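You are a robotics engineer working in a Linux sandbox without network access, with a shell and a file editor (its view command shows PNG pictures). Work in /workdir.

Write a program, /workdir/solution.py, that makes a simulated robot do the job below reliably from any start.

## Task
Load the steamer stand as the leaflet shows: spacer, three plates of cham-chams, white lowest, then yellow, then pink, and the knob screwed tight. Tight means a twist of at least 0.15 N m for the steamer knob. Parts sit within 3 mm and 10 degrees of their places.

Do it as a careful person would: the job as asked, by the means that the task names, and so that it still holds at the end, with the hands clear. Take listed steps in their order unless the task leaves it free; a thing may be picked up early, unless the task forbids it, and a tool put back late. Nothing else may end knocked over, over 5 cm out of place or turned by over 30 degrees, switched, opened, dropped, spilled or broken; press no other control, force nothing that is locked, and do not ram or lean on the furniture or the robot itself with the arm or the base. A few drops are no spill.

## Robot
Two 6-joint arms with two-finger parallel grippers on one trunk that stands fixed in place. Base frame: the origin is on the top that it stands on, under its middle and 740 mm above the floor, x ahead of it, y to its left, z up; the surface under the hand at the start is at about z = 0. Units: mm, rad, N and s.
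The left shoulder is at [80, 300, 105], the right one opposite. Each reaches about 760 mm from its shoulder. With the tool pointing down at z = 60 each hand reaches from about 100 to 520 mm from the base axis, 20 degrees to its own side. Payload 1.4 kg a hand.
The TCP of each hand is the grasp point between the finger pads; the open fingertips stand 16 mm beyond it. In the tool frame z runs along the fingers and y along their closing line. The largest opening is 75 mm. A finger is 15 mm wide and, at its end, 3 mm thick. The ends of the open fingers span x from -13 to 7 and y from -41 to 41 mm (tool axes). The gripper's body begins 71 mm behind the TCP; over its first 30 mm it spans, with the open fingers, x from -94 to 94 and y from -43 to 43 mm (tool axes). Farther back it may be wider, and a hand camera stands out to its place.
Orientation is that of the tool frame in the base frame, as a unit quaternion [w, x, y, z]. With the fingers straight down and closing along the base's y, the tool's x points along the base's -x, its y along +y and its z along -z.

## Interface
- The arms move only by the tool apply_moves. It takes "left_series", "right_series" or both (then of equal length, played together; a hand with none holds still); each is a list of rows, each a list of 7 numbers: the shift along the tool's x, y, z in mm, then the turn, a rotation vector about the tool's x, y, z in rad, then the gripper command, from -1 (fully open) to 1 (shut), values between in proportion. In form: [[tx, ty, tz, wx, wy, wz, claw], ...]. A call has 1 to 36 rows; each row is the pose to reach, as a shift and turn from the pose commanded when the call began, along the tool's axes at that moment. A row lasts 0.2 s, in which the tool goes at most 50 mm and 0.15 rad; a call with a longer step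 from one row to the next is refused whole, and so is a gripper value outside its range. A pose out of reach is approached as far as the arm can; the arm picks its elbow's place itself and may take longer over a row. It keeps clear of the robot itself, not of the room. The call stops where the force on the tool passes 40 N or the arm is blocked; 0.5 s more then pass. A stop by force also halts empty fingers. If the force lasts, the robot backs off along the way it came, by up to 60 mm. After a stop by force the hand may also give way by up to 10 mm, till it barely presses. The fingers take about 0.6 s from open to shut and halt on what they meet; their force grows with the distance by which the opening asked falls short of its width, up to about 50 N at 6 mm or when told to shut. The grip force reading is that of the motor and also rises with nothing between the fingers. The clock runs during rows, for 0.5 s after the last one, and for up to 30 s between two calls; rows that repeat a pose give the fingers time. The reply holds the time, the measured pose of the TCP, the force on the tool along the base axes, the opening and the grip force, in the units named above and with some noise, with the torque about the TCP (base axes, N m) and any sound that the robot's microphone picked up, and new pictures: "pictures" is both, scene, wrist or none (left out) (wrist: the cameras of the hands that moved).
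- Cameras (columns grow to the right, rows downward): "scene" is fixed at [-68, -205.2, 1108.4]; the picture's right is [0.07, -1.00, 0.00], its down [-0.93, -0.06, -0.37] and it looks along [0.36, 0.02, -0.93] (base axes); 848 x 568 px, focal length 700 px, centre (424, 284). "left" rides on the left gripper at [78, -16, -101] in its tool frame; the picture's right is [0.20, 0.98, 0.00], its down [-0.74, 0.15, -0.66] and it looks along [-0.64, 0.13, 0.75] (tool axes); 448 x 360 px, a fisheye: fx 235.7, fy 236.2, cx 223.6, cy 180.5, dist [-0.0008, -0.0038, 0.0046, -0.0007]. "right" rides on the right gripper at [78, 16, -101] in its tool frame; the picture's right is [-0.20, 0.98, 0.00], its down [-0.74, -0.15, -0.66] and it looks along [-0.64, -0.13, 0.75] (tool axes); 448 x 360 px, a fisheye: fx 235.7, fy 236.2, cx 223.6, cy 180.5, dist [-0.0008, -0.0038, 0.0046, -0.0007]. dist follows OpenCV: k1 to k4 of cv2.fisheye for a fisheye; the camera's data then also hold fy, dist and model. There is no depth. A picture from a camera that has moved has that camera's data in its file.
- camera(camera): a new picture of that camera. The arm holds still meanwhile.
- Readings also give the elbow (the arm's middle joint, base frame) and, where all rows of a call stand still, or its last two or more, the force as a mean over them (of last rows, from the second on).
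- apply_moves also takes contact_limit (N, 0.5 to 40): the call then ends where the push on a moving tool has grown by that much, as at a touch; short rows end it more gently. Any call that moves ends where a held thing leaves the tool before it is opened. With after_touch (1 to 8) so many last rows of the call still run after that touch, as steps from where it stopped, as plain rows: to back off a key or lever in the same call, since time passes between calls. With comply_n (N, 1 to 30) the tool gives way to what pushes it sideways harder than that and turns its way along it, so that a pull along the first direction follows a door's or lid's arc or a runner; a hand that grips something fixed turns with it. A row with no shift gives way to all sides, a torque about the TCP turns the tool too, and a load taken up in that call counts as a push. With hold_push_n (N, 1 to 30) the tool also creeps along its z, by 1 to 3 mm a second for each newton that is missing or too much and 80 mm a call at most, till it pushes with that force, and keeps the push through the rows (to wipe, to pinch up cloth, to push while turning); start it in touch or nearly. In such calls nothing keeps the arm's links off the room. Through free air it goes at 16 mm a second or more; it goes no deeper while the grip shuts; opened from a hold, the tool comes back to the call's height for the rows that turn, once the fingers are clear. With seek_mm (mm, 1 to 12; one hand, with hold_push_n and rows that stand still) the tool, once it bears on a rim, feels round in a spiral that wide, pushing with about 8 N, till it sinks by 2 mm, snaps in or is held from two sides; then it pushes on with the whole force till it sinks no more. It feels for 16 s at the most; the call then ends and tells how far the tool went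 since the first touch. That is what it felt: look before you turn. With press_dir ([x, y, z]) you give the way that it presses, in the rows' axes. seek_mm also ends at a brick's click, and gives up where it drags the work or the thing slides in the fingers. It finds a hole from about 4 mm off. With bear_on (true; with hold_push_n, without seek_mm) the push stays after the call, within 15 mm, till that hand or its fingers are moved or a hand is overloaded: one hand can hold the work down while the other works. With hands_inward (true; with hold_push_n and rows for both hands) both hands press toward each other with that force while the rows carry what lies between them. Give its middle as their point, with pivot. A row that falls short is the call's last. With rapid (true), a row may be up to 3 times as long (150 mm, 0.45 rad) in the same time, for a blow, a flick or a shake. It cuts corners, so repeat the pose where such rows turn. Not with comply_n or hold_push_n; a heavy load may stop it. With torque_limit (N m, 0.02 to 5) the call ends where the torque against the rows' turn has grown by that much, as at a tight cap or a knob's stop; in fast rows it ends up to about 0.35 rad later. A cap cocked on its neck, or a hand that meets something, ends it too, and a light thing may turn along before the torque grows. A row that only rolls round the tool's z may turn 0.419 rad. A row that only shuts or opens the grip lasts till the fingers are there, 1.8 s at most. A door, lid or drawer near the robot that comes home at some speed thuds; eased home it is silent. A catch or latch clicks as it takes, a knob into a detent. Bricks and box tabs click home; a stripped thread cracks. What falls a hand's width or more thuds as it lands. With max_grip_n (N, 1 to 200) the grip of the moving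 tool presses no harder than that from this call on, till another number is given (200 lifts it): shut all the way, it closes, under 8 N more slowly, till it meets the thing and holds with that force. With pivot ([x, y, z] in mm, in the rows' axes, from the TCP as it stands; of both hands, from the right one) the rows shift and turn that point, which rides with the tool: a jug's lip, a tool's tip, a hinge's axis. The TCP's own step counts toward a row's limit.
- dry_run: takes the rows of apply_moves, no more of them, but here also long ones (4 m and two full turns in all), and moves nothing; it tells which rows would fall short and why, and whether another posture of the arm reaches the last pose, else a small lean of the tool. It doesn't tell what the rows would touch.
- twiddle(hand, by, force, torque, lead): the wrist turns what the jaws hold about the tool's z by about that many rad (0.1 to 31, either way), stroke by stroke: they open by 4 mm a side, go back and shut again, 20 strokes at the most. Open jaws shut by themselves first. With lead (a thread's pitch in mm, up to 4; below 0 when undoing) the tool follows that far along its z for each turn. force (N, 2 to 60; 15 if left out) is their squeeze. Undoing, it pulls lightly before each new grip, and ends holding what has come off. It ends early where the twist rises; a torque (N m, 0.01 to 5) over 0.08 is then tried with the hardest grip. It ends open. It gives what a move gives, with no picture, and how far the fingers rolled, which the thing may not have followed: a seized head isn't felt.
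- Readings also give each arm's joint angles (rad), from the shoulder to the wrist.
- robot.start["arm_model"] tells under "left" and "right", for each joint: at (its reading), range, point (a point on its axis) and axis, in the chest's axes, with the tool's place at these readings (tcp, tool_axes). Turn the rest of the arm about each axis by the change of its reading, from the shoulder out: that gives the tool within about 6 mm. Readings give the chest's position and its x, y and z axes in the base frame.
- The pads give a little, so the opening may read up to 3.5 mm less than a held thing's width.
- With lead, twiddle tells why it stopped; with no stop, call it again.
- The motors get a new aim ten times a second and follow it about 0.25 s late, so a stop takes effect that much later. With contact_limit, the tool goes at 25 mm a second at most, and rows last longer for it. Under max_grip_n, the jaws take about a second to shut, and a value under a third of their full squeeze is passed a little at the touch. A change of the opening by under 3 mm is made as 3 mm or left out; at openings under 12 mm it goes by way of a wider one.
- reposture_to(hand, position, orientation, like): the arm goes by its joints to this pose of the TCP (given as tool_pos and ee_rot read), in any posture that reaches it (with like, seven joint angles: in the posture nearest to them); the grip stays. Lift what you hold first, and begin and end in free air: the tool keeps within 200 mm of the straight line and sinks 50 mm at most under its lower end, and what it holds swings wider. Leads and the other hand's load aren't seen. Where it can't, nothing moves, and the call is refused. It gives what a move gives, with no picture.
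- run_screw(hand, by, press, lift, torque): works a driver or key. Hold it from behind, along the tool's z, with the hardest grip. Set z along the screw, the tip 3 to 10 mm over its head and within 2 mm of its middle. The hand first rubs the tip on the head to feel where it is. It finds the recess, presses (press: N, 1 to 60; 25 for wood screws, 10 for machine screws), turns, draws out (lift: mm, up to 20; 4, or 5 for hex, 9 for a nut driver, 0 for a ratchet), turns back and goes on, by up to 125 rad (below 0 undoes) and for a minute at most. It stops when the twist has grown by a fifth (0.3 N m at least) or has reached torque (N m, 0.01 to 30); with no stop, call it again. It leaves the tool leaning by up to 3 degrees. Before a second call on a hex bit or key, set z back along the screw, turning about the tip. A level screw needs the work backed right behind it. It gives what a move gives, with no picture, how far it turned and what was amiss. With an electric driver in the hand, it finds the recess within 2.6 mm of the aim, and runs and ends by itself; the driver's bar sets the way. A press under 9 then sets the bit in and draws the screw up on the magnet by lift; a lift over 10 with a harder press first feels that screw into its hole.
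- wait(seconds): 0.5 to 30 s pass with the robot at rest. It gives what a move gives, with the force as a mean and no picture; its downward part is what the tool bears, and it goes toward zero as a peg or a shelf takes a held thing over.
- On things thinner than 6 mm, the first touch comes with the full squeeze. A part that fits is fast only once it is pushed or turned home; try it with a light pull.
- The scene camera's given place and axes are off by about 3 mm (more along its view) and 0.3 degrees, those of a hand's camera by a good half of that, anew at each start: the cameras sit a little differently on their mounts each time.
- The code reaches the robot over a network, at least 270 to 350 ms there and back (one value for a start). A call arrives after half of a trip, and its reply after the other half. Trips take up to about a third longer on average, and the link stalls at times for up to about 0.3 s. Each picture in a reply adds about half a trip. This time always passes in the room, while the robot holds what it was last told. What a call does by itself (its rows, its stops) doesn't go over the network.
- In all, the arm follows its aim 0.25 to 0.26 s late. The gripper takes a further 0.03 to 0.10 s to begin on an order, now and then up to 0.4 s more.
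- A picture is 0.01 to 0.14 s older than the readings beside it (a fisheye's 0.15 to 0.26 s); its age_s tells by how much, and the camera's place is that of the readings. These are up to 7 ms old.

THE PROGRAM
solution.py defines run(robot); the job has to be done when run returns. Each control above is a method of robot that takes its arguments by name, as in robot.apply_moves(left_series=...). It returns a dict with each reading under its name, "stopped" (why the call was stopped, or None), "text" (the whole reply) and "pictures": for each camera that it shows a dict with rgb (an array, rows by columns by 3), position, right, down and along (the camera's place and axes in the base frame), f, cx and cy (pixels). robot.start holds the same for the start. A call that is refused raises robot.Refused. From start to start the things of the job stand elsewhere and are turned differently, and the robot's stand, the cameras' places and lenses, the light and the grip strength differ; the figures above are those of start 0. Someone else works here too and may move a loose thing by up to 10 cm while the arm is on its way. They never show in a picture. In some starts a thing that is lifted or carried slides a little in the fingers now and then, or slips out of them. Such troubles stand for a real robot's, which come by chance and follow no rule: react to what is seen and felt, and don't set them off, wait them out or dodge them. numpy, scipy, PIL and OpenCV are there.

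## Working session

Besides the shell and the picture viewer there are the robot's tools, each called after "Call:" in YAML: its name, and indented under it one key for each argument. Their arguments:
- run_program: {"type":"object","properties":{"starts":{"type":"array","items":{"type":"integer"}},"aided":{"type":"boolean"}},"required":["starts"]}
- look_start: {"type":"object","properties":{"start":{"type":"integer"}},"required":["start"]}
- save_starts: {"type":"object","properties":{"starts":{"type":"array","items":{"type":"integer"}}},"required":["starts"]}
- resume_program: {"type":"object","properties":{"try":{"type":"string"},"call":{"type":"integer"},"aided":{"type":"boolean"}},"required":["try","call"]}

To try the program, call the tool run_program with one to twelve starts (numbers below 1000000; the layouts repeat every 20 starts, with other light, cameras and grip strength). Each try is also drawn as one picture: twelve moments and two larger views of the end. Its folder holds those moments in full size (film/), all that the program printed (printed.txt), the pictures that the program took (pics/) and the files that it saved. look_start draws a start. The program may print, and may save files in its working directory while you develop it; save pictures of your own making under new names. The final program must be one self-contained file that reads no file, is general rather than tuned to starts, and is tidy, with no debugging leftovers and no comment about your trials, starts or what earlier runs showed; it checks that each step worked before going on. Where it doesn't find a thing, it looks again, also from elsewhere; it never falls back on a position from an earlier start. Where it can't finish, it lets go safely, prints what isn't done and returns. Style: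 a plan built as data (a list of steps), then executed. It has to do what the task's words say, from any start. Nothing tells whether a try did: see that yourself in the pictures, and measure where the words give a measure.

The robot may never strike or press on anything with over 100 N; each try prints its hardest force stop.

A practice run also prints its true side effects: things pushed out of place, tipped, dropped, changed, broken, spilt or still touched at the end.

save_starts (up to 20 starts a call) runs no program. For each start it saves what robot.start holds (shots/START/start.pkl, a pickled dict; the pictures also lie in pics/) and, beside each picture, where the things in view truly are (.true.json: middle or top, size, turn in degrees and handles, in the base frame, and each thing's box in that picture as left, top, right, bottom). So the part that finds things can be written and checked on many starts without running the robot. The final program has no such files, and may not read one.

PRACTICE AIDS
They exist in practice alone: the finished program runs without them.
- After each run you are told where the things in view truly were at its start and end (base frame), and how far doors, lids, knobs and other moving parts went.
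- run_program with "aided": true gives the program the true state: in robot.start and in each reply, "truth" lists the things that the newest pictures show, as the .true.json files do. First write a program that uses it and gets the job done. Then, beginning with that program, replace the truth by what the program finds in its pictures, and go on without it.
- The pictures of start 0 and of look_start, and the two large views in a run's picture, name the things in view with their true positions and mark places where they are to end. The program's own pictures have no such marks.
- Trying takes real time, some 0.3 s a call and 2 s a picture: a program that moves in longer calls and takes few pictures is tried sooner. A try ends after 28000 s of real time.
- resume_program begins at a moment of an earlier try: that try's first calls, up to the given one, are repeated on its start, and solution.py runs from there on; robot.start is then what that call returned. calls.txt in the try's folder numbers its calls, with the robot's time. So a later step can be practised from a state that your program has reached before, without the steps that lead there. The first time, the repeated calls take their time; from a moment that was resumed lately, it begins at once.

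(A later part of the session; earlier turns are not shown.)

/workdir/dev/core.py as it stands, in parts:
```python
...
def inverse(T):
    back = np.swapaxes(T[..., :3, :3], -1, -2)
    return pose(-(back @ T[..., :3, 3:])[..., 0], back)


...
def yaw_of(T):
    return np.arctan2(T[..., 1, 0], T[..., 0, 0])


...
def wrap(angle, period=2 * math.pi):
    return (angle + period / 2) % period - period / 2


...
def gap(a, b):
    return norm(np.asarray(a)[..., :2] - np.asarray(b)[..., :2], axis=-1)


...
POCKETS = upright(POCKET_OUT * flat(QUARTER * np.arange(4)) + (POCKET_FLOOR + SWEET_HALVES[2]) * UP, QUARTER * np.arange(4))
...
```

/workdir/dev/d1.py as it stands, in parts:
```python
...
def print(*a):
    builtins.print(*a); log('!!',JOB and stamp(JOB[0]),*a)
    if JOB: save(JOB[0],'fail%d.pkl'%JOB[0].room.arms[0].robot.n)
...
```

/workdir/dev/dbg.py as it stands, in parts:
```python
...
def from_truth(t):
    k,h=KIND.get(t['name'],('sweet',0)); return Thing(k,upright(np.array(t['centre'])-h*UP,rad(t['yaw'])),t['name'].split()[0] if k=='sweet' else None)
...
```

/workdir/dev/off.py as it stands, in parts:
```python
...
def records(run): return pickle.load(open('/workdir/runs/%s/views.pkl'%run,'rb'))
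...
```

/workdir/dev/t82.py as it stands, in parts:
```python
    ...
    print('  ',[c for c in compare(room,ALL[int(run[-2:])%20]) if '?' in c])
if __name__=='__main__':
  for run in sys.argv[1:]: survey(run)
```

```bash
cd /workdir/dev; cat src/g_survey.py; cat d1.py dbg.py; cat off.py
```

```text
# ---------------------------------------------------------------- looking round

def bearing(arm, point):
    return math.atan2(point[1] - FOOT[arm.side][1], point[0] - FOOT[arm.side][0])


def vantages(arm, point, distances, skip=()):
    """Clear poses that show `point` past the fingertips: also their joints, lines of sight and how good they are."""
    heading, tilt, distance = grid(rad(np.arange(-105, 106, 15)), rad(np.arange(-10, 51, 10)), distances).T
    axes, eye = hand_axes(heading + bearing(arm, point), tilt), arm.eye[:3, 3]
    sight = axes @ unit(80 * UP - eye)
    T = pose(point - sight * distance[:, None] - axes @ eye, axes)
    q = arm.reach(T)
    line = point - (sight * distance[:, None])[:, None] * np.linspace(0.2, 0.9, 24)[:, None]
    past = np.min([t.distance(line).min(1) for t in arm.room.things if t not in (*skip, arm.held)] + [0 * distance + 25], 0)
    good = (arm.leeway(q) > 0.02) & (arm.travel_clearance(q) > TRAVEL_GAP + 4) & (sight[:, 2] < -0.45) & (past > 8)
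    worth = past / 25 - distance / 500 - 3 * np.maximum(sight[:, 2] + 0.7, 0)
    return T[good], q[good], sight[good], worth[good]


def lookouts(arm):
    """Clear poses all over the arm's side of the table, and their joints."""
    swing, out, heading, tilt, height = grid(rad(np.arange(-100, 101, 20)), (190, 270, 350, 420),
                                             rad([-90, -45, 0, 45, 90]), rad([8, 20, 32]), (150, 205)).T
    T = pose(FOOT[arm.side] * (1, 1, 0) + out[:, None] * flat(swing) + np.outer(height, UP),
             hand_axes(swing + heading, tilt))
    q = arm.reach(T)
    good = (arm.leeway(q) > 0.02) & (arm.travel_clearance(q) > TRAVEL_GAP + 5)
    return T[good], q[good]


def coverage(arm, T, spots):
    """How well the camera shows each spot on the table, from 0 to 1, with the tool at T."""
    rays = carry(inverse(T), spots) - arm.eye[:3, 3]
    distance, height = norm(rays, axis=-1), (T @ arm.eye)[..., 2, 3:]
    ahead, aside = np.arctan2(-rays[..., 0], rays[..., 2]), np.abs(rays[..., 1]) / distance
    return np.clip((480 - distance) / 120, 0, 1) * (ahead > 0.03) * (ahead < 0.66) * (aside < 0.66) * (
        height > 0.55 * distance)


class Scout:
    """Takes the hands' cameras to where there is something to see."""

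    SPOTS = grid(np.arange(50, 640, 25), np.arange(-750, 900, 25), [0])

    def __init__(self, room, eyes):
        self.room, self.eyes, self.tried, self.views = room, eyes, [], []

    @property
    def arms(self):
        """The arms that have been calibrated; both while neither is."""
        return [arm for arm in self.room.arms if self.eyes.practice[arm] >= 2] or self.room.arms

    def use(self, arm):
        for other in self.room.arms:
            if other is not arm:
                other.park()

    def look_from(self, arm, T):
        self.use(arm)
        arm.travel(T)
        return self.eyes.look(arm)

    def sweep(self, arms, interest, done, laps):
        """Look from one place after another, each the best for the spots not yet seen, until done()."""
        visited, views = [], []
        for _ in range(laps):
            unseen = interest * (np.min([gap(self.SPOTS, FOOT[arm.side]) for arm in arms], 0) < 720)
            while not done():
                if closer := self.follow_hunch(arms):
                    views += closer
                    continue
                offers = []
                for arm in arms:
                    T, q = lookouts(arm)
                    gain = coverage(arm, T, self.SPOTS) @ (unseen * (self.SPOTS[:, 1] < self.room.left_wall + 300))
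                    for earlier in visited:
                        gain *= norm(difference(T, earlier) * (1, 1, 1, 100, 100, 100), axis=1) > 75
                    worth = gain * (gain > 5) / (900 + norm((q - arm.q) * JOINT_REACH, axis=1) + 1200 * arm.parked)
                    offers += [(worth.max(), arm, T[worth.argmax()])] if worth.any() else []
                if not offers:
                    break
                _, arm, T = max(offers, key=lambda offer: offer[0])
                visited.append(T)
                try:
                    views.append(self.look_from(arm, T))
                    unseen = unseen * (1 - coverage(arm, T, self.SPOTS))
                except Setback:
                    continue
        return views

    def follow_hunch(self, arms):
        """Take a closer look at something that may be a missing thing."""
        while self.eyes.hunches:
            hunch = self.eyes.hunches.pop(0)
            if (any(kind == hunch.kind for kind, _ in self.eyes.missing()) and self.eyes.may_lie_at(hunch.kind, hunch.at)
                    and all(gap(hunch.at, at) > 40 for at in self.tried)):
                self.tried.append(hunch.at)
                for arm in sorted(arms, key=lambda arm: gap(hunch.at, FOOT[arm.side]) + 200 * arm.parked):
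                    if views := self.tour(arm, hunch.at * (1, 1, 0) + 12 * UP, 1):
                        return views
        return []

    def tour(self, arm, point, count, skip=(), distances=(200, 250, 300, 360), liking=None, until=None):
        """Look at a point from as many directions, as different as the arm can make them."""
        T, q, sight, worth = vantages(arm, point, distances, skip)
        worth, novelty, views = worth + (liking(sight) if liking else 0), np.full(len(T), 9.0), []
        for _ in range(min(count, len(T))):
            k = (worth + novelty - norm((q - arm.q) * JOINT_REACH, axis=1) / 3000).argmax()
            novelty = np.minimum(novelty, norm(sight - sight[k], axis=1) + 0.15 * norm(q - q[k], axis=1))
            try:
                views.append(self.look_from(arm, T[k]))
            except Setback:
                worth[k] = -99
            if until and views and until(views[-1]):
                break
        return views

    def find_discs(self):
        """Find the stand and the plates from high up."""
        self.views += self.sweep(self.room.arms, self.interest(), lambda: not self.eyes.missing(), 3)
        self.require_all()
        self.room.heights = np.minimum(self.room.heights, Room.CLUTTER)

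    def calibrate(self):
        """Let each arm look at the nearest of them from all sides."""
        for arm in self.room.arms:
            self.find_discs()
            near = sorted(self.room.things, key=lambda thing: gap(thing.at, FOOT[arm.side]))
            for thing, count in zip(near, (2, 2) if gap(near[1].at, FOOT[arm.side]) < 600 else (3,)):
                self.views += self.tour(arm, thing.at, count, [thing])

    def find_small_things(self):
        """Look over the table round the stand, map it, and find everything else in those pictures."""
        self.find_discs()
        eyes, stand = self.eyes, self.room.one("stand")
        near = (gap(self.SPOTS, stand.at) < 500) & (self.SPOTS[:, 1] < stand.at[1] + 250)
        self.views += self.sweep(self.arms, 1.0 * near, lambda: False, 1)
        self.find_discs()
        views, eyes.sought = [view for view in self.views if view.arm in self.arms], list(FITS)
        eyes.chart(views)
        for view in views[::-1]:
            view.update()
            eyes.discover(view)
        for view in views:
            view.update()
            eyes.follow(view, [thing for thing in self.room.loose() if thing.kind != "plate" and thing not in view.seen])
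        eyes.chart(views)
        self.search()

    def interest(self):
        """How much each spot is worth a look: most round where something was last seen."""
        last = [gap(self.SPOTS, thing.at) < 150 for thing in self.eyes.gone[-2:]]
        return 0.3 + 3.0 * np.any(last, 0) if last else np.ones(len(self.SPOTS))

    def search(self):
        """Find whatever is missing. One sighting is not trusted alone."""
        for _ in range(8):
            self.tried = []
            if self.eyes.missing():
                self.sweep(self.arms, self.interest(), lambda: not self.eyes.missing(), 3)
            doubtful = [thing for thing in self.room.loose() if thing.plain_sights < 2 and thing.kind not in DISCS]
            if not [thing for thing in doubtful if not self.confirm(thing)]:
                break
        self.require_all()

    def confirm(self, thing):
        """Look closely at a thing, and forget it unless it shows plainly."""
        views = []
        for arm in sorted(self.arms, key=lambda arm: gap(thing.at, FOOT[arm.side]) + 150 * arm.parked):
            if thing.plain_sights < 2 and thing in self.room.things and len(views) < 3:
                views += self.tour(arm, thing.at, 3, [thing], (170, 210, 260, 320),
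                                   until=lambda view: thing.plain_sights >= 2 or thing not in self.room.things)
        if thing.plain_sights < 2 and sum(thing in view.seen for view in views) < 2:
            self.eyes.forget(thing)
        thing.plain_sights = 2
        return thing in self.room.things

    def require_all(self):
        if missing := self.eyes.missing():
            raise Stuck("cannot find the " + ", ".join(str(Thing(kind, None, colour)) for kind, colour in missing))

    def make_sure_of_roll(self, thing):
        """Look at a cham-cham from the sides, from where its likeliest two rolls differ most in width."""
        def liking(sight):
            across = unit(np.cross(sight, thing.T[:3, 0])) @ thing.T[:3, :3]
            first, second = ((across @ spin(0, roll) @ CLOUDS["sweet"].T).max(1) for roll in ROLLS[np.argsort(-thing.votes)[:2]])
            return 0.6 * np.abs(first - second) - 1.5 * (sight @ thing.T[:3, 0])**2

        roll = thing.roll
        for turn in range(3):
            if thing.askew or thing.roll_is_sure or thing not in self.room.things:
                break
            arms = sorted(self.arms, key=lambda arm: gap(thing.at, FOOT[arm.side]) + 150 * arm.parked)
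            self.tour(arms[turn // 2 % len(arms)], thing.at, 1, [thing], (160, 200, 250), liking)
        return thing.roll != roll or thing.askew or thing not in self.room.things
import sys,functools,builtins,io,traceback
RESUME=None; STOP=None; ONCE=[1]
LOG=open('log.txt','w')
def log(*a): builtins.print(*a,file=LOG,flush=True)
JOB=[]
def print(*a):
    builtins.print(*a); log('!!',JOB and stamp(JOB[0]),*a)
    if JOB: save(JOB[0],'fail%d.pkl'%JOB[0].room.arms[0].robot.n)
class Counting:
    def __init__(s,r,n=0): s.r=r; s.n=n; s.start=r.start; s.Refused=r.Refused; s.time=0
    def __getattr__(s,k):
        f=getattr(s.r,k)
        def g(**kw):
            s.n+=1; r=f(**kw); s.time=r.get('time',0)
            if r.get('stopped') or any(w in r['text'] for w in('sound','heard','out of reach')): log('   [%d]'%s.n,*[x[:260] for x in extra(r)])
            return r
        return g
def near_truth(a,thing,p=None):
    p=thing.at if p is None else p; c=[t for t in a.reply.get('truth',[]) if (t['name'] in KIND or 'cham' in t['name']) and from_truth(t).kind==thing.kind and from_truth(t).colour==thing.colour]
    if not c: return ''
    t=min(c,key=lambda t:norm(from_truth(t).at-p)); return 'TRUE %s y%d t%d'%(from_truth(t).at,t['yaw'],t.get('tilt',0))
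def describe(m):
    T=m.goal@m.grasp; P=m.thing.T@m.grasp; f=lambda T:'h%.0f t%.0f b%.0f'%(np.degrees(wrap(math.atan2(-T[0,1],T[1,1])-bearing(m.arm,T[:3,3]))),np.degrees(math.asin(-T[2,0])),np.degrees(math.asin(T[2,1])))
    return '%s %s%s at %s %s %s -> %s %s w%d cost %.1f%s'%(m.arm.side,m.thing,' askew'*bool(m.thing.askew),m.thing.at.round(),(m.thing.votes-m.thing.votes.max()).round() if m.thing.kind=='sweet' else '',f(P),m.goal[:3,3].round(),f(T),m.width,m.cost,' RELAY'*m.relay)
def hook(cls,name,before=None,after=None):
    f=getattr(cls,name)
    @functools.wraps(f)
    def g(s,*a,**k):
        x=before and before(s,*a); r=f(s,*a,**k); after and after(s,x,r,*a); return r
    setattr(cls,name,g)
def stamp(s): r=s.room.arms[0].robot; return '[%d v%d t%d]'%(r.n,len(VIEWS),r.time)
hook(Hands,'take',lambda s,m:log(stamp(s),'take',describe(m)),lambda s,x,r,m:log('   opening',m.arm.opening,m.arm.reply[m.arm.side+'_gripper_force']))
hook(Hands,'inspect',lambda s,a:a.hold.copy(),lambda s,h,r,a:log('   v%d in hand'%(len(VIEWS)-1),(difference(a.hold,h)*[1,1,1,57,57,57]).round(1),a.opening,'est',(a.T@a.hold)[:3,3].round(),near_truth(a,a.held)))
hook(Hands,'come_down',None,lambda s,x,r,a,T:log('   down',r.round(1)))
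hook(Hands,'put_aside',None,lambda s,x,r,m:log('   v%d put'%(len(VIEWS)-1),m.thing.at.round(1),m.thing.votes.round(),near_truth(m.arm,m.thing)))
hook(Hands,'carry_stand',lambda s,a,T,d:log(stamp(s),'carry stand',a.side,s.stand.at.round(),d.round()))
hook(Hands,'sight_stack',None,lambda s,x,r,a:log(stamp(s),'stack',s.stand.at.round(1),'y%.0f'%np.degrees(yaw_of(s.stand.T)),near_truth(a,s.room.top or s.stand)))
_h=Job.height
def _height(a): z=_h(a); log('   height %.1f yaw %.0f'%(z,np.degrees(yaw_of(a.T@a.hold)))); return z
Job.height=staticmethod(_height)
hook(Scout,'confirm',lambda s,t:log(stamp(s),'confirm',t,t.at.round()),lambda s,x,r,t:r or log('   refuted'))
hook(Hands,'tow',lambda s,p,a,T,d:log(stamp(s),'tow',p.at.round(),d.round()))
def _look2(s,x,v,a):
    if sys._getframe(2).f_code.co_name=='screw': k=s.room.one('knob'); log('   v%d knob %.1f stand'%(len(VIEWS)-1,k.seat[2,3]),s.room.one('stand').at.round(1),'y%.1f'%np.degrees(yaw_of(s.room.top.T)),'hand',a.T[:3,3].round(1),s.room.top in v.seen,near_truth(a,s.room.top))
hook(Eyes,'look',None,_look2)
hook(Planner,'strokes',None,lambda s,x,r,k:log('   strokes',r[0].side,'tilt %.0f'%np.degrees(math.asin(-r[1][2,0])),np.degrees(r[2:]).round()))
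def save(job,name):
    R=job.room.arms[0].robot; keep_=[(a,a.reply,getattr(a,'cut_short',None)) for a in job.room.arms]; views=getattr(job,'views',[]); job.views=[]
    for a in job.room.arms: a.robot=None; a.reply={k:v for k,v in a.reply.items() if k!='pictures'}; a.cut_short=None
    try:
        with open(name,'wb') as f: Saver(f).dump(job)
    finally:
        job.views=views
        for a,r,c in keep_: a.robot,a.reply,a.cut_short=R,r,c
def pocket_truth(job):
    for r in VIEWS[-1:]:
        T=r['truth'] or []; P=[t for t in T if 'plate' in t['name'] and gap(t['centre'],job.stand.at)<30]
        if P:
            p=max(P,key=lambda t:t['centre'][2]); F=inverse(from_truth(p).T)
            for t in T:
                if 'cham' in t['name'] and gap(t['centre'],p['centre'])<90 and t['centre'][2]>p['centre'][2]-20:
                    X=F@from_truth(t).T; k=gap(POCKETS[:,:3,3],X[:3,3]).argmin(); D=inverse(POCKETS[k])@X; log('   pocket',k,D[:3,3].round(1),'y%.0f t%d'%(np.degrees(wrap(yaw_of(D),math.pi)),t.get('tilt',0)),'BAD'*bool(norm(D[:2,3])>2.7 or abs(wrap(t.get('tilt',0),180))>8))
def run(robot):
    robot=Counting(robot); first=0
    if RESUME:
        folder,first,robot.n=RESUME[:3]; job=Loader(open('/workdir/runs/%s/%s.pkl'%(folder,'fail%d'%robot.n if RESUME[3:] else 'state%d'%first),'rb')).load()
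        for a in job.room.arms: a.robot=robot
        for t in job.room.things: t.plain_sights=getattr(t,"plain_sights",2)
        job.room.found_at=getattr(job.room,'found_at',[t.at for t in job.room.things])
    else:
        room=Room(); room.arms=[Arm(robot,side,room) for side in FOOT]; job=Job(room,Eyes(room))
    JOB.append(job)
    for a in job.room.arms: a.barred=getattr(a,'barred',[])
    job.eyes.gone=getattr(job.eyes,"gone",[])
    try:
        if RESUME and RESUME[3:]: PLAN[first]=PLAN[first]._replace(action=(lambda f:lambda job,*a:(ONCE and ONCE.pop() and job.recover(),f(job,*a)))(PLAN[first].action))
        for k,step in list(enumerate(PLAN))[first:STOP]:
            log('==',k,stamp(job),step.what); save(job,'state%d.pkl'%k); perform(job,step,(Setback,robot.Refused))
            if 'lay' in step.what: pocket_truth(job)
        log('== end',stamp(job),'cpu',round(time.process_time())); save(job,'state%d.pkl'%(k+1))
    except Stuck as e: print('STUCK',e)
    except Exception: print(traceback.format_exc()[-900:])
    finally: dump()
import pickle,time
np.set_printoptions(suppress=True,precision=2,linewidth=200)
VIEWS=[]; TAG=['']
def keep(v,tag,**kw):
    a=v.arm; VIEWS.append(dict(tag=tag,pic=v.lens,side=a.side,state=v.state,opening=a.opening,errors=a.errors.copy(),told_eye=a.told_eye,truth=a.reply.get('truth'),first=a.first_motors,time=a.reply['time'],
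        held=a.held and (a.held.kind,a.held.colour,a.hold),things=[(t.kind,t.colour,t.T.copy(),t.seat) for t in a.room.things],**kw)); return v
_look=Arm.look
def _keeping(self):
    import sys; f=sys._getframe(1); names=[]
    while f and len(names)<2:
        if f.f_code.co_name not in ('look','look_from','tour','sweep','<lambda>','<listcomp>'): names.append(f.f_code.co_name)
        f=f.f_back
    return keep(_look(self),TAG[0] or '/'.join(names))
Arm.look=_keeping
def dump(): pickle.dump(VIEWS,open('views.pkl','wb'))
def extra(r): return [x for x in r['text'].split('\n') if not x.startswith(('left_','right_','chest','time','left joints','right joints','truth','pictures'))]
def say(a,tag,T=None):
    r=a.reply; print('%-10s'%tag,'t%.0f'%r['time'],'at',a.T[:3,3],'' if T is None else difference(a.T,T)*[1,1,1,57,57,57],'F',r.get(a.side+'_mean force',r[a.side+'_wrist_force']),'Tz',r[a.side+'_ft_torque'][2],'op',a.opening,r[a.side+'_gripper_force'],*extra(r))
KIND={'steamer stand':('stand',84),'spacer sleeve':('spacer',12),'steamer plate':('plate',20),'steamer knob':('knob',16)}
def from_truth(t):
    k,h=KIND.get(t['name'],('sweet',0)); return Thing(k,upright(np.array(t['centre'])-h*UP,rad(t['yaw'])),t['name'].split()[0] if k=='sweet' else None)
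def truth(a,name,near=None):
    return [(t['centre'],t['yaw'],t.get('tilt')) for t in a.reply.get('truth',[]) if name in t['name'] and (near is None or gap(t['centre'],near)<70)]
class Saver(pickle.Pickler):
    def persistent_id(s,o): return o.__name__ if isinstance(o,type) and globals().get(o.__name__) is o and o.__module__==Room.__module__ else None
class Loader(pickle.Unpickler):
    def persistent_load(s,n): return globals()[n]
# offline helpers: rebuild views from a views.pkl
exec(open('/workdir/dev/core.py').read()); exec(open('/workdir/dev/dbg.py').read())
class FakeArm(Arm):
    def __init__(s,r,errors=None):
        s.side=r['side']; s.errors=(r['errors'] if errors is None else errors).copy(); s.told_eye=r['told_eye']; s.opening=r['opening']; s._state=r['state']; s.held=None; s.first_motors=r.get('first')
    @property
    def state(s): return s._state
def records(run): return pickle.load(open('/workdir/runs/%s/views.pkl'%run,'rb'))
def load(run,final=True,only=None):
    V=records(run); E={r['side']:r['errors'] for r in V}; out=[]
    for i,r in enumerate(V):
        if only is not None and i not in only: out.append(None); continue
        v=View(r['pic'],FakeArm(r,E[r['side']] if final else None)); v.rec=r; v.tag=r['tag']; out.append(v)
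    return out
def replay(run):
    V=records(run); room=Room(); A={}
    for r in V:
        if r['side'] not in A: A[r['side']]=FakeArm(r,USUAL)
    room.arms=list(A.values()); eyes=Eyes(room)
    def views():
        for r in V:
            a=A[r['side']]; a._state=r['state']; a.opening=r['opening']; v=View(r['pic'],a); v.rec=r; v.tag=r['tag']; yield v
    return room,eyes,views()
def all_truth(V):
    T={}
    for r in V:
        for t in r['truth'] or []: T[(t['name'],tuple(t['centre']))]=t
    return list(T.values())
def crop(v,uv,h=32,k=6,g=.8,marks=(),label=''):
    x,y=np.round(uv).astype(int); im=cv2.copyMakeBorder(v.lens['rgb'],h+200,h+200,h+200,h+200,0)[y+200:y+200+2*h,x+200:x+200+2*h]
    im=cv2.resize((255*(im/255.)**g).astype('uint8'),None,fx=k,fy=k,interpolation=cv2.INTER_CUBIC)[...,::-1].copy()
    for P,c in marks:
        for p in P: cv2.circle(im,tuple(np.round((p-(x-h,y-h)+.5)*k*8).astype(int)),10,c,-1,cv2.LINE_AA,3)
    im=im[::-1,::-1].copy(); cv2.putText(im,label,(3,14),0,.45,(0,255,255),1); return im
def sheet(ims,cols,name='a'):
    ims=[cv2.resize(i,ims[0].shape[1::-1]) for i in ims]
    while len(ims)%cols: ims.append(0*ims[0])
    cv2.imwrite('/workdir/dev/v/%s.png'%name,np.vstack([np.hstack(ims[i:i+cols]) for i in range(0,len(ims),cols)]))
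import sys
def compare(room,AT):
    out=[]
    for t in room.things:
        if t.kind=='board': out.append('board %s %.0f'%(t.at[:2].round(),np.degrees(yaw_of(t.T)))); continue
        m=[x for x in AT if (x['name'] in KIND or 'cham' in x['name']) and from_truth(x).kind==t.kind and from_truth(x).colour==t.colour and gap(x['centre'],t.at)<25]
        if not m: out.append('%s@%s?'%(t,t.at[:2].round())); continue
        x=from_truth(m[0]); d=t.at-x.at; tilt=m[0].get('tilt',0); dy=np.degrees(wrap(yaw_of(t.T)-yaw_of(x.T),math.pi if t.kind=='sweet' else QUARTER))*(t.kind not in('knob','stand'))
        if norm(d)>2.5 or abs(dy)>4 or t.kind=='sweet' and (tilt%180 or t.askew or t.roll or not t.roll_is_sure):
            out.append('%s d%s y%.0f'%(t,d.round(),dy)+(' tilt%d %s'%(tilt,'askew' if t.askew else (t.votes-t.votes.max()).round()) if t.kind=='sweet' else ''))
    return out
def load_room(run):
    d=pickle.load(open('/workdir/runs/%s/room.pkl'%run,'rb')); room=Room(); room.heights,room.to_cards,room.left_wall=d['heights'],d['to_cards'],d['wall']
    for k,c,T,v in d['things']:
        t=Thing(k,T,c); t.votes=v; room.things.append(t)
    for t in room.things:
        if t.kind!='board': room.put(t,t.T)
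    return room,d
def state(run,name):
    return Loader(open('/workdir/runs/%s/%s.pkl'%(run,name if isinstance(name,str) else 'state%d'%name),'rb')).load()
def hb(arm,T): return 'h%.0f t%.0f b%.0f'%(np.degrees(wrap(math.atan2(-T[0,1],T[1,1])-bearing(arm,T[:3,3]))),np.degrees(math.asin(-T[2,0])),np.degrees(math.asin(T[2,1])))
def upgrade(job):
    job.eyes.anywhere=getattr(job.eyes,'anywhere',True)
    for t in job.room.things: t.plate=getattr(t,'plate',None); t.hues=getattr(t,'hues',[])
    for a in job.room.arms: a.barred=[]
    return job
def upgrade(job):
    job.eyes.gone=getattr(job.eyes,'gone',[])
    for a in job.room.arms: a.barred=getattr(a,'barred',[])
    return job
```

```bash
cd /workdir/runs; for s in 88 99 81; do echo "== $s"; sed -n '/^== 10/,$p' 041_start$s/log.txt | cut -c1-200 | tail -n 14; done; grep -n "def strokes" -A32 ../dev/src/h_choose.py; grep -n "def swing" -A14 ../dev/src/h_choose.py
```

```text
== 88
   v128 knob 155.8 stand [359.   75.1   0.2] y2.8 hand [358.   75.7 181.9] True TRUE [360.  74. 115.] y-80 t1
   [702] stopped in row 4 (left hand): the torque grew by the amount asked; the commanded pose is now the measured one
   v129 knob 155.8 stand [359.   75.    0.1] y2.8 hand [359.1  75.7 182.6] True TRUE [359.  74. 115.] y-80 t1
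   v130 knob 155.5 stand [359.   75.    0.1] y2.8 hand [358.8  74.8 181.6] True TRUE [359.  74. 115.] y-80 t2
   [714] stopped in row 13 (left hand): the torque grew by the amount asked; the commanded pose is now the measured one
   v131 knob 155.3 stand [359.   75.    0.1] y2.8 hand [358.   75.1 181.8] True TRUE [359.  74. 115.] y-80 t2
   [723] stopped in row 5 (left hand): the torque grew by the amount asked; the commanded pose is now the measured one
   v132 knob 155.2 stand [359.   75.    0.1] y2.8 hand [359.   74.5 182.9] True TRUE [360.  74. 115.] y-80 t2
   [730] stopped in row 17 (left hand): the torque grew by the amount asked; the commanded pose is now the measured one
   v133 knob 155.0 stand [359.   75.    0.1] y2.8 hand [359.   75.3 181.5] True TRUE [359.  75. 115.] y-82 t1
   v134 knob 155.0 stand [363.1  76.5   0. ] y2.8 hand [358.2  74.9 181.9] True TRUE [363.  77. 115.] y-177 t0
   v135 knob 155.0 stand [368.7  79.   -0. ] y-9.6 hand [363.   75.7 181.5] True TRUE [369.  79. 115.] y80 t0
== 11 [748 v136 t1747] take the hands away
== end [750 v136 t1752] cpu 59
== 99
   v151 knob 157.3 stand [390.  379.7   0.1] y2.9 hand [390.4 379.5 182.3] True TRUE [391. 380. 115.] y-86 t2
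   v152 knob 157.0 stand [390.  379.7   0.1] y2.9 hand [390.5 379.1 182.5] True TRUE [391. 380. 115.] y-86 t2
   v153 knob 156.7 stand [390.  379.7   0.1] y2.9 hand [391.  379.5 182.8] True TRUE [390. 380. 115.] y-86 t2
   v154 knob 156.4 stand [390.  379.7   0.1] y2.9 hand [391.2 379.4 182.2] True TRUE [390. 380. 115.] y-86 t2
   v155 knob 156.1 stand [390.  379.7   0.1] y2.9 hand [390.9 379.5 182.4] True TRUE [391. 380. 115.] y-86 t2
   v156 knob 155.8 stand [390.  379.7   0.1] y2.9 hand [390.8 378.8 182.3] True TRUE [391. 380. 115.] y-86 t2
   [843] stopped in row 15 (left hand): the torque grew by the amount asked; the commanded pose is now the measured one
   v157 knob 155.6 stand [390.  379.7   0.1] y2.9 hand [390.1 378.8 181.7] True TRUE [391. 380. 115.] y-86 t2
   v158 knob 155.3 stand [390.1 379.7   0.1] y2.9 hand [390.1 379.2 181.5] True TRUE [391. 380. 115.] y-86 t2
   [856] stopped in row 20 (left hand): the torque grew by the amount asked; the commanded pose is now the measured one
   v159 knob 155.0 stand [390.1 379.6   0.1] y2.9 hand [390.3 379.7 182. ] True TRUE [390. 379. 115.] y-86 t1
   v160 knob 155.0 stand [390.  384.6   0. ] y13.3 hand [389.9 378.9 181.3] True TRUE [391. 385. 115.] y-163 t1
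== 11 [867 v161 t2054] take the hands away
== end [869 v161 t2060] cpu 69
== 81
   v120 knob 156.4 stand [356.1 259.4   0.2] y-98.7 hand [354.6 258.6 183.6] True TRUE [356. 259. 115.] y179 t1
   v121 knob 156.1 stand [356.1 259.4   0.2] y-98.7 hand [354.8 258.5 183.1] True TRUE [356. 259. 115.] y178 t1
   v122 knob 155.8 stand [356.1 259.4   0.2] y-98.7 hand [355.1 258.6 183.2] True TRUE [356. 259. 115.] y178 t1
   [655] stopped in row 15 (left hand): the torque grew by the amount asked; the commanded pose is now the measured one
   v123 knob 155.6 stand [356.1 259.4   0.2] y-98.7 hand [355.7 258.9 182. ] True TRUE [356. 259. 115.] y178 t1
   v124 knob 155.3 stand [356.1 259.4   0.2] y-98.7 hand [355.3 258.2 181. ] True TRUE [356. 259. 115.] y178 t1
   [670] stopped in row 15 (left hand): the torque grew by the amount asked; the commanded pose is now the measured one
   v125 knob 155.1 stand [356.1 259.4   0.2] y-98.7 hand [355.5 258.3 181.6] True TRUE [356. 259. 115.] y178 t1
   [679] stopped in row 14 (left hand): the torque grew by the amount asked; the commanded pose is now the measured one
   v126 knob 155.0 stand [355.4 263.1   0. ] y-98.7 hand [355.4 258.9 181. ] True TRUE [355. 263. 115.] y170 t1
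   [688] stopped in row 13 (left hand): the torque grew by the amount asked; the commanded pose is now the measured one
   v127 knob 155.0 stand [357.6 269.3  -0. ] y-67.7 hand [355.3 262.8 181.6] True TRUE [358. 269. 115.] y117 t0
== 11 [694 v128 t1664] take the hands away
== end [696 v128 t1669] cpu 53
112:    def strokes(self, knob):
113-        """The arm and grasp that turn the knob best, and how far they can turn either way."""
114-        offers = []
115-        for arm in self.scout.arms:
116-            for heading, tilt in grid(rad(np.arange(-60, 61, 30)), rad([22, 30, 38, 46])):
117-                grasp = pose(KNOB_GRIP * UP, hand_axes(bearing(arm, knob.at) + heading, tilt))
118-                low, high = swing(arm, shifted(grasp, knob.at), rad(55), KNOB_OPENING, [knob])
119-                ends = upright(knob.at, np.array([low, 0, high])) @ grasp
120-                cost = np.minimum(strain(arm, ends), (9, 9, np.inf)).sum() + 2 * (tilt + low - high) + abs(heading) + 0.3 * arm.parked
121-                offers += [(cost, arm, grasp, low, high)] * bool(high - low > 0.7)
122-        if not (best := cheapest(offers)):
123-            raise Stuck("neither hand can turn the knob")
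124-        return best
125-
126-    def picks(self, arm, thing, grasps):
127-        if thing.mark and self.room.top and self.shaded(thing):
128-            return np.full(len(grasps.poses), np.inf)
129-        return grasps.costs + effort(arm, thing.T @ grasps.poses, grasps.opening, [thing]) + 0.5 * arm.parked
130-
131-    def shaded(self, thing):
132-        """Whether the thing lies where a plate on the stand overhangs it."""
133-        return not thing.plate and gap(thing.parts()[0], self.room.one("stand").at).min() < PLATE_RIM + 3
134-
135-    def cut_off(self, thing):
136-        """Whether the thing would be hard to take once the plates are on the stand."""
137-        self.room.things.append(Thing("stack", self.room.one("stand").T))
138-        least = min(self.picks(arm, thing, GRASPS[thing.kind]).min() for arm in self.scout.arms)
139-        self.room.things.pop()
140-        return self.shaded(thing) or least > 3 + min(self.picks(arm, thing, GRASPS[thing.kind]).min() for arm in self.scout.arms)
141-
142-    def best(self, things, goals, onward):
143-        """The next move. `onward` gives, for each arm, the cost of each goal and grasp."""
144-        grasps, moves = GRASPS[things[0].kind], []
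70:def swing(arm, T, most, opening, skip):
71-    """How far the hand can turn either way from T, about the upright through its middle."""
72-    turns = np.linspace(-most, most, 41)
73-    q = arm.reach(pose(T[:3, 3], spin(2, turns) @ T[:3, :3]))
74-    free = (arm.leeway(q) > 0.03) & (arm.clearance(q, opening, skip) > 1)
75-    runs = ndimage.label(free)[0]
76-    return turns[runs == runs[20]][[0, -1]] if free[20] else np.zeros(2)
77-
78-
79-def cheapest(offers):
80-    """Of tuples that begin with their cost, the rest of the best feasible one."""
81-    return min((offer for offer in offers if np.isfinite(offer[0])), key=lambda offer: offer[0], default=[0])[1:]
82-
83-
84-class Planner:
```

```bash
cd /workdir/dev; cat > t100.py <<'E'
exec(open('off.py').read())
for run in sys.argv[1:]:
    V=records(run); print(run)
    first={}
    for i,r in enumerate(V):
        if not r['tag'].startswith(('screw','sight_stack/screw')): continue
        T=r['truth'] or []; S=[t for t in T if 'plate' in t['name']]
        if not S: continue
        p=max(S,key=lambda t:t['centre'][2]); F=inverse(from_truth(p).T); out=[]
        for t in T:
            if 'cham' in t['name'] and gap(t['centre'],p['centre'])<90:
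                X=F@from_truth(t).T; k=gap(POCKETS[:,:3,3],X[:3,3]).argmin(); D=inverse(POCKETS[k])@X; out.append((t['name'][0],k,D[0,3],D[1,3],np.degrees(wrap(yaw_of(D),math.pi))))
        kn=[t for t in T if 'knob' in t['name'] and 'steamer' in t['name']]
        print(i,p['centre'],p['yaw'],p.get('tilt',0),kn and (kn[0]['centre'][2],kn[0]['yaw']),' '.join('%s%d:%.0f,%.0f,%.0f'%o for o in sorted(out)))
E
python3 t100.py 041_start88 | awk 'NR<4 || NR>20'; python3 t100.py 041_start99 | (head -3; tail -n 3);  python3 t100.py 041_start81 | (head -3; tail -n 4)
```

```text
041_start88
041_start99
041_start81
```

```bash
cd /workdir/dev; python3 - <<'E'
exec(open('off.py').read())
V=records('041_start88'); print([r['tag'] for r in V[-30:]]); print(V[-1]['truth'][:16])
E
```

```text
['g/take', 'g/sight_stack', 'g/sight_stack', 'g/inspect', 'g/sight_stack', 'g/sight_stack', 'g/screw', 'g/screw', 'g/screw', 'g/screw', 'g/screw', 'g/screw', 'g/screw', 'g/screw', 'g/screw', 'g/screw', 'g/screw', 'g/screw', 'g/screw', 'g/screw', 'g/screw', 'g/screw', 'g/screw', 'g/screw', 'g/screw', 'g/screw', 'g/screw', 'g/screw', 'g/screw', 'g/screw']
[{'name': 'steamer stand', 'centre': [368.0, 78.0, 84.0], 'size': [120.0, 120.0, 168.0], 'yaw': 81.0, 'tilt': 0, 'foot_top_z': [0.0, 168.0]}, {'name': 'spacer sleeve', 'centre': [369.0, 78.0, 23.0], 'size': [18.0, 18.0, 24.0], 'yaw': 81.0, 'tilt': 4, 'foot_top_z': [10.0, 36.0]}, {'name': 'steamer plate', 'centre': [369.0, 78.0, 55.0], 'size': [160.0, 160.0, 40.0], 'yaw': 171.0, 'tilt': 2, 'foot_top_z': [33.0, 78.0]}, {'name': 'white cham-cham', 'centre': [362.0, 33.0, 47.0], 'size': [46.0, 24.0, 20.0], 'yaw': -100.0, 'tilt': 2, 'foot_top_z': [36.0, 58.0]}, {'name': 'white cham-cham', 'centre': [414.0, 71.0, 48.0], 'size': [46.0, 24.0, 20.0], 'yaw':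 -8.0, 'tilt': 2, 'foot_top_z': [38.0, 58.0]}, {'name': 'white cham-cham', 'centre': [323.0, 85.0, 48.0], 'size': [46.0, 24.0, 20.0], 'yaw': 171.0, 'tilt': 2, 'foot_top_z': [38.0, 59.0]}, {'name': 'steamer plate', 'centre': [369.0, 78.0, 95.0], 'size': [160.0, 160.0, 40.0], 'yaw': 171.0, 'tilt': 1, 'foot_top_z': [73.0, 117.0]}, {'name': 'yellow cham-cham', 'centre': [358.0, 34.0, 87.0], 'size': [46.0, 24.0, 20.0], 'yaw': -99.0, 'tilt': 1, 'foot_top_z': [77.0, 98.0]}, {'name': 'yellow cham-cham', 'centre': [330.0, 81.0, 88.0], 'size': [46.0, 24.0, 20.0], 'yaw': 171.0, 'tilt': 1, 'foot_top_z': [78.0, 99.0]}, {'name': 'yellow cham-cham', 'centre': [379.0, 122.0, 89.0], 'size': [46.0, 24.0, 20.0], 'yaw': 81.0, 'tilt': 1, 'foot_top_z': [79.0, 100.0]}, {'name': 'yellow cham-cham', 'centre': [408.0, 74.0, 88.0], 'size': [46.0, 24.0, 20.0], 'yaw': 171.0, 'tilt': 1, 'foot_top_z': [78.0, 98.0]}, {'name': 'steamer plate', 'centre': [369.0, 79.0, 135.0], 'size': [160.0, 160.0, 40.0], 'yaw': 80.0, 'tilt': 0, 'foot_top_z': [114.0, 156.0]}, {'name': 'pink cham-cham', 'centre': [421.0, 67.0, 128.0], 'size': [46.0, 24.0, 20.0], 'yaw': 171.0, 'tilt': 0, 'foot_top_z': [118.0, 138.0]}, {'name': 'pink cham-cham', 'centre': [373.0, 125.0, 129.0], 'size': [46.0, 24.0, 20.0], 'yaw': -100.0, 'tilt': 180, 'foot_top_z': [119.0, 139.0]}, {'name': 'pink cham-cham', 'centre': [364.0, 29.0, 128.0], 'size': [46.0, 24.0, 20.0], 'yaw': -100.0, 'tilt': 0, 'foot_top_z': [118.0, 138.0]}, {'name': 'pink cham-cham', 'centre': [317.0, 91.0, 128.0], 'size': [46.0, 24.0, 20.0], 'yaw': 171.0, 'tilt': 0, 'foot_top_z': [118.0, 139.0]}]
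```

```bash
cd /workdir/dev; cat > t100.py <<'E'
exec(open('off.py').read())
def pockets(T):
    S=[t for t in T if 'plate' in t['name']]; out=[]
    for t in T:
        if 'cham' in t['name'] and S:
            p=min(S,key=lambda p:abs(p['centre'][2]-7-t['centre'][2])); F=inverse(from_truth(p).T)
            X=F@from_truth(t).T; k=gap(POCKETS[:,:3,3],X[:3,3]).argmin(); D=inverse(POCKETS[k])@X; out.append((t['name'][0],k,D[0,3],D[1,3],np.degrees(wrap(yaw_of(D),math.pi))))
    return ' '.join('%s%d:%.0f,%.0f'%o[:4] for o in sorted(out)).replace('-0','0')
if __name__=='__main__':
  for run in sys.argv[1:]:
    V=records(run); print(run); last=None
    for i,r in enumerate(V):
        if not r['tag'].endswith('screw'): continue
        T=r['truth'] or []; S=[t for t in T if 'stand' in t['name']]
        line='%s y%d t%d '%(S[0]['centre'][:2],S[0]['yaw'],S[0].get('tilt',0))+pockets(T)
        if last is None or i>=len(V)-3: print(i,line)
        last=line
E
python3 t100.py 041_start{88,99,81,80,87,92,96} 038_start{69,70,71,73,74,75,77,78}
```

```text
041_start88
112 [359.0, 75.0] y-81 t0 p0:-1,-2 p1:0,0 p2:0,0 p3:0,0 w1:0,0 w2:0,-1 y0:-1,0 y1:0,-1 y2:0,0 y3:0,-2
133 [360.0, 75.0] y-81 t0 p0:1,4 p1:7,-3 p2:3,3 p3:7,-3 w1:0,1 w2:-1,0 y0:-7,4 y1:0,-3 y2:-7,2 y3:-1,-3
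134 [364.0, 76.0] y-176 t0 p0:0,5 p1:8,-3 p2:4,3 p3:7,-4 w1:0,2 w2:1,1 w3:-1,-1 y0:-7,4 y1:0,-3 y2:-7,2 y3:-1,-2
135 [368.0, 78.0] y81 t0 p0:0,4 p1:7,-3 p2:4,4 p3:7,-3 w0:1,0 w1:0,0 w2:0,0 y0:-7,3 y1:-1,-4 y2:-7,2 y3:-1,-3
041_start99
140 [390.0, 380.0] y-86 t0 p0:0,0 p2:1,1 p3:0,0 w0:0,0 w1:0,1 w2:-1,0 w3:-1,0 y0:0,1 y1:-1,1 y2:0,1 y3:0,1
158 [390.0, 380.0] y-86 t0 p0:-1,-1 p2:1,1 p3:1,-1 w0:0,0 w1:0,0 w2:-1,-1 w3:-1,0 y0:0,1 y1:-1,2 y2:0,1 y3:1,-1
159 [391.0, 380.0] y-85 t0 p0:-1,1 p2:1,0 p3:0,-1 w0:0,0 w1:0,1 w2:-1,0 w3:-1,0 y0:1,1 y1:-1,2 y2:-1,1 y3:1,0
160 [391.0, 385.0] y-162 t0 p0:0,1 p2:0,1 p3:0,1 w0:1,-1 w1:0,0 w2:-1,-1 w3:-1,-1 y0:0,1 y1:0,2 y2:0,1 y3:0,0
041_start81
106 [356.0, 259.0] y-91 t0 p0:1,1 p1:-1,0 p2:0,1 w0:-1,-1 w1:-1,0 w2:0,0 w3:1,0 y0:0,0 y1:-1,0 y2:0,0 y3:-1,1
125 [356.0, 259.0] y-92 t0 p0:2,1 p1:-2,0 p2:0,2 w0:0,0 w1:-1,1 w2:0,1 w3:1,1 y0:1,0 y1:0,0 y2:0,0 y3:-1,1
126 [356.0, 263.0] y-100 t0 p0:1,0 p1:-1,0 p2:1,1 w0:0,0 w1:0,1 w2:1,0 w3:1,0 y0:1,0 y1:0,0 y2:0,0 y3:0,1
127 [358.0, 269.0] y-153 t0 p0:1,1 p1:-1,0 p2:1,1 w0:0,-1 w1:-1,1 w2:1,1 w3:1,0 y0:1,0 y1:0,-1 y2:0,0 y3:-1,1
041_start80
118 [361.0, -122.0] y105 t0 p0:-1,1 p1:-1,0 p3:1,0 w0:0,0 w1:0,0 w2:1,0 w3:2,0 y0:1,-1 y1:0,0 y2:0,0 y3:0,0
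136 [362.0, -122.0] y106 t0 p0:0,0 p1:-1,0 p3:1,-1 w0:0,0 w1:0,-1 w2:1,-1 w3:2,0 y0:1,0 y1:0,0 y2:0,0 y3:1,1
137 [362.0, -122.0] y106 t0 p0:0,0 p1:-1,0 p3:1,0 w0:0,-1 w1:-1,1 w2:1,0 w3:2,0 y0:1,0 y1:0,-1 y2:0,-1 y3:0,0
138 [361.0, -117.0] y69 t0 p0:0,0 p1:-2,0 p3:1,1 w0:0,-2 w1:-1,0 w2:1,0 w3:2,-1 y0:1,1 y1:-1,0 y2:-1,0 y3:0,1
041_start87
114 [423.0, -16.0] y177 t0 p0:0,2 p1:1,1 p2:-1,0 p3:0,0 w1:-1,-1 w2:-1,0 w3:1,1 y0:-1,0 y1:1,0 y2:0,0 y3:0,0
140 [428.0, -16.0] y-178 t0 p0:0,1 p1:1,-1 p2:-2,-1 p3:1,0 w1:0,-1 w2:0,-1 w3:2,0 y0:-1,-1 y1:1,-1 y2:0,-1 y3:0,-1
141 [428.0, -16.0] y-179 t0 p0:0,2 p1:1,-1 p2:-2,-1 p3:0,0 w1:0,-1 w2:0,-1 w3:1,0 y0:-1,-1 y1:1,-1 y2:-1,0 y3:1,0
142 [424.0, -13.0] y170 t0 p0:0,2 p1:1,0 p2:-2,1 p3:2,1 w1:0,0 w2:0,0 w3:2,0 y0:-1,1 y1:2,0 y2:0,0 y3:0,0
041_start92
113 [359.0, 237.0] y-118 t0 p1:1,-1 p2:1,-1 p3:0,0 w0:0,-1 w1:0,0 w2:1,0 w3:0,-1 y0:-1,0 y1:-1,0 y2:0,0 y3:2,0
133 [359.0, 238.0] y-118 t0 p1:-1,-2 p2:1,0 p3:1,0 w0:1,0 w1:0,1 w2:1,0 w3:0,1 y0:-1,0 y1:0,-1 y2:1,0 y3:1,0
134 [359.0, 240.0] y-121 t0 p1:-1,-2 p2:2,0 p3:1,0 w0:2,1 w1:1,0 w2:1,-1 w3:-1,0 y0:0,1 y1:0,0 y2:0,0 y3:1,0
135 [358.0, 248.0] y-148 t0 p1:0,-2 p2:2,-1 p3:0,0 w0:1,0 w1:0,1 w2:1,0 w3:0,1 y0:-1,0 y1:0,0 y2:1,-1 y3:1,0
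041_start96
131 [383.0, 380.0] y-90 t0 p0:2,-1 p2:0,0 p3:1,1 w0:-1,1 w1:0,1 w2:1,1 w3:0,0 y0:0,0 y1:1,0 y2:0,0 y3:1,0
148 [384.0, 380.0] y-89 t0 p0:1,-1 p2:1,0 p3:1,-1 w0:-1,0 w1:0,0 w2:1,0 w3:0,-1 y0:0,-1 y1:1,0 y2:0,-1 y3:1,-1
149 [384.0, 380.0] y-89 t0 p0:2,0 p2:0,0 p3:0,0 w0:-1,0 w1:-1,0 w2:0,0 w3:0,0 y0:1,-1 y1:1,-1 y2:-1,-3 y3:1,0
150 [382.0, 381.0] y-99 t0 p0:1,-2 p2:1,0 p3:1,-1 w0:-1,0 w1:0,1 w2:1,-1 w3:0,-1 y0:1,-1 y1:1,0 y2:0,-1 y3:2,0
038_start69
127 [355.0, 194.0] y-91 t0 p0:0,0 p1:-1,0 p3:0,1 w0:-2,0 w1:0,1 w2:0,1 w3:1,0 y0:-1,0 y1:0,0 y2:1,0 y3:-1,-1
145 [356.0, 194.0] y-91 t0 p0:0,0 p1:0,-1 p3:0,1 w0:-2,0 w1:0,0 w2:0,1 w3:1,0 y0:-1,0 y1:0,0 y2:1,0 y3:0,-1
146 [356.0, 194.0] y-91 t0 p0:0,1 p1:0,0 p3:0,2 w0:-2,0 w1:0,0 w2:0,1 w3:1,0 y0:-1,1 y1:-1,1 y2:1,1 y3:0,0
147 [356.0, 199.0] y-100 t0 p0:0,0 p1:0,0 p3:1,1 w0:-1,0 w1:0,0 w2:0,1 w3:1,0 y0:0,0 y1:0,1 y2:1,1 y3:0,0
038_start70
96 [401.0, 303.0] y-93 t0 p0:-1,0 p1:0,2 p3:-2,-1 w0:1,1 w1:0,1 w2:-1,0 w3:0,0 y0:1,1 y1:-1,0 y2:0,0 y3:0,0
116 [402.0, 304.0] y-95 t0 p0:-1,0 p1:0,1 p3:-3,-1 w0:0,0 w1:0,0 w2:-1,-1 w3:-1,-1 y0:1,1 y1:0,0 y2:0,-1 y3:0,0
117 [405.0, 305.0] y174 t0 p0:-1,1 p1:0,1 p3:-3,-1 w0:0,0 w1:0,1 w2:-1,-1 w3:-1,0 y0:1,1 y1:-1,0 y2:-1,0 y3:0,1
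118 [407.0, 312.0] y116 t0 p0:-1,1 p1:0,2 p3:-3,-1 w0:1,0 w1:0,1 w2:-1,0 w3:0,1 y0:1,0 y1:0,1 y2:0,-1 y3:5,3
038_start71
111 [379.0, 87.0] y-88 t0 p1:1,0 p2:2,1 p3:0,0 w0:1,-1 w1:1,0 w2:-1,0 w3:0,0 y0:0,-1 y1:1,-1 y2:0,0 y3:0,-1
130 [379.0, 87.0] y-89 t0 p1:1,1 p2:2,1 p3:0,-1 w0:1,-1 w1:1,0 w2:-1,-1 w3:0,0 y0:0,-1 y1:1,-1 y2:1,-1 y3:0,-2
131 [379.0, 87.0] y-89 t0 p1:1,0 p2:2,1 p3:0,-1 w0:1,-1 w1:1,0 w2:-1,0 w3:0,0 y0:-1,0 y1:1,1 y2:1,0 y3:0,-2
132 [383.0, 91.0] y-114 t0 p1:1,1 p2:2,1 p3:1,0 w0:1,-1 w1:2,1 w2:0,-2 w3:-1,-1 y0:0,0 y1:1,-1 y2:1,0 y3:0,-2
038_start73
114 [406.0, -116.0] y-91 t0 p0:-1,1 p1:2,2 p2:1,-2 w0:-1,0 w1:0,1 w2:1,2 w3:-1,0 y0:-1,0 y1:-1,1 y2:1,1 y3:2,0
133 [405.0, -116.0] y-91 t0 p0:0,0 p1:2,1 p2:0,-2 w0:-1,-1 w1:1,0 w2:1,1 w3:-1,0 y0:0,-1 y1:-1,0 y2:0,0 y3:2,-1
134 [405.0, -116.0] y-91 t0 p0:-1,0 p1:2,1 p2:0,-2 w0:-1,0 w1:1,0 w2:1,1 w3:-1,1 y0:0,-1 y1:-1,0 y2:0,0 y3:2,-1
135 [402.0, -113.0] y-103 t0 p0:0,0 p1:2,2 p2:1,-2 w0:0,-1 w1:1,0 w2:0,0 w3:-1,0 y0:0,0 y1:0,0 y2:0,1 y3:2,0
038_start74
109 [322.0, 78.0] y99 t0 p0:2,-2 p1:-2,-1 p2:-1,0 w0:2,2 w1:1,1 w2:0,-1 w3:-3,-1 y0:0,1 y1:0,0 y2:2,0 y3:0,1
127 [322.0, 79.0] y99 t0 p0:1,-1 p1:-2,-1 p2:-2,-1 w0:3,0 w1:0,0 w2:0,0 w3:-1,0 y0:1,1 y1:0,-1 y2:1,1 y3:0,1
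128 [322.0, 79.0] y99 t0 p0:0,-1 p1:-1,0 p2:-1,-1 w0:3,1 w1:0,0 w2:0,0 w3:-1,0 y0:1,1 y1:0,-1 y2:1,1 y3:0,1
129 [327.0, 83.0] y68 t0 p0:1,0 p1:0,0 p2:-1,-1 w0:2,2 w1:0,1 w2:0,0 w3:-2,0 y0:1,0 y1:0,0 y2:1,0 y3:0,1
038_start75
113 [349.0, 97.0] y-78 t0 p0:-2,-1 p1:0,0 p2:2,0 w0:0,1 w1:1,1 w2:0,0 w3:2,0 y0:-2,0 y1:0,0 y2:1,0 y3:0,-1
131 [350.0, 98.0] y-79 t0 p0:-1,-1 p1:1,0 p2:0,1 w0:-1,0 w1:1,1 w2:1,-1 w3:1,0 y0:-2,-1 y1:-1,1 y2:2,1 y3:0,-2
132 [350.0, 98.0] y-79 t0 p0:-2,-1 p1:0,0 p2:1,1 w0:-1,0 w1:1,1 w2:1,-1 w3:1,0 y0:-2,0 y1:0,1 y2:2,0 y3:0,-2
133 [355.0, 102.0] y-102 t0 p0:-3,-2 p1:0,1 p2:2,1 w0:0,1 w1:1,0 w2:0,-1 w3:1,0 y0:-2,0 y1:0,1 y2:1,0 y3:0,-1
038_start77
108 [186.0, -143.0] y85 t0 p0:-1,0 p1:0,1 p2:1,1 p3:2,-1 w0:-1,1 w1:-2,1 w3:1,0 y0:0,0 y1:-1,1 y2:1,1 y3:1,1
130 [186.0, -143.0] y85 t0 p0:-1,-1 p1:-1,0 p2:-1,1 p3:2,0 w0:0,2 w1:-2,1 w3:0,0 y0:0,0 y1:-1,2 y2:-1,0 y3:0,1
131 [186.0, -143.0] y85 t0 p0:0,-1 p1:-1,0 p2:-1,2 p3:2,0 w0:0,2 w1:-2,1 w3:0,1 y0:0,-1 y1:-1,0 y2:-1,-1 y3:0,1
132 [185.0, -145.0] y88 t0 p0:0,-1 p1:0,-1 p2:-1,1 p3:2,1 w0:0,2 w1:-1,0 w3:0,1 y0:0,0 y1:0,0 y2:-1,0 y3:0,1
038_start78
124 [369.0, -119.0] y-92 t0 p0:0,-1 p1:-2,-1 p2:1,1 w0:0,-2 w1:0,0 w2:0,1 w3:1,-1 y0:0,1 y1:2,0 y2:0,-1 y3:-1,1
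143 [374.0, -119.0] y-88 t0 p0:0,-1 p1:-2,-1 p2:0,1 w0:0,-1 w1:1,0 w2:0,0 w3:0,-1 y0:-1,1 y1:2,0 y2:0,-1 y3:-1,0
144 [373.0, -118.0] y-88 t0 p0:0,0 p1:-2,0 p2:0,1 w0:0,-2 w1:1,0 w2:0,0 w3:1,-2 y0:0,1 y1:2,0 y2:-1,-1 y3:-1,1
145 [372.0, -112.0] y-119 t0 p0:1,-2 p1:1,2 p2:2,0 w0:0,-1 w1:1,0 w2:1,0 w3:0,-1 y0:0,2 y1:2,-3 y2:-1,0 y3:-1,1
```

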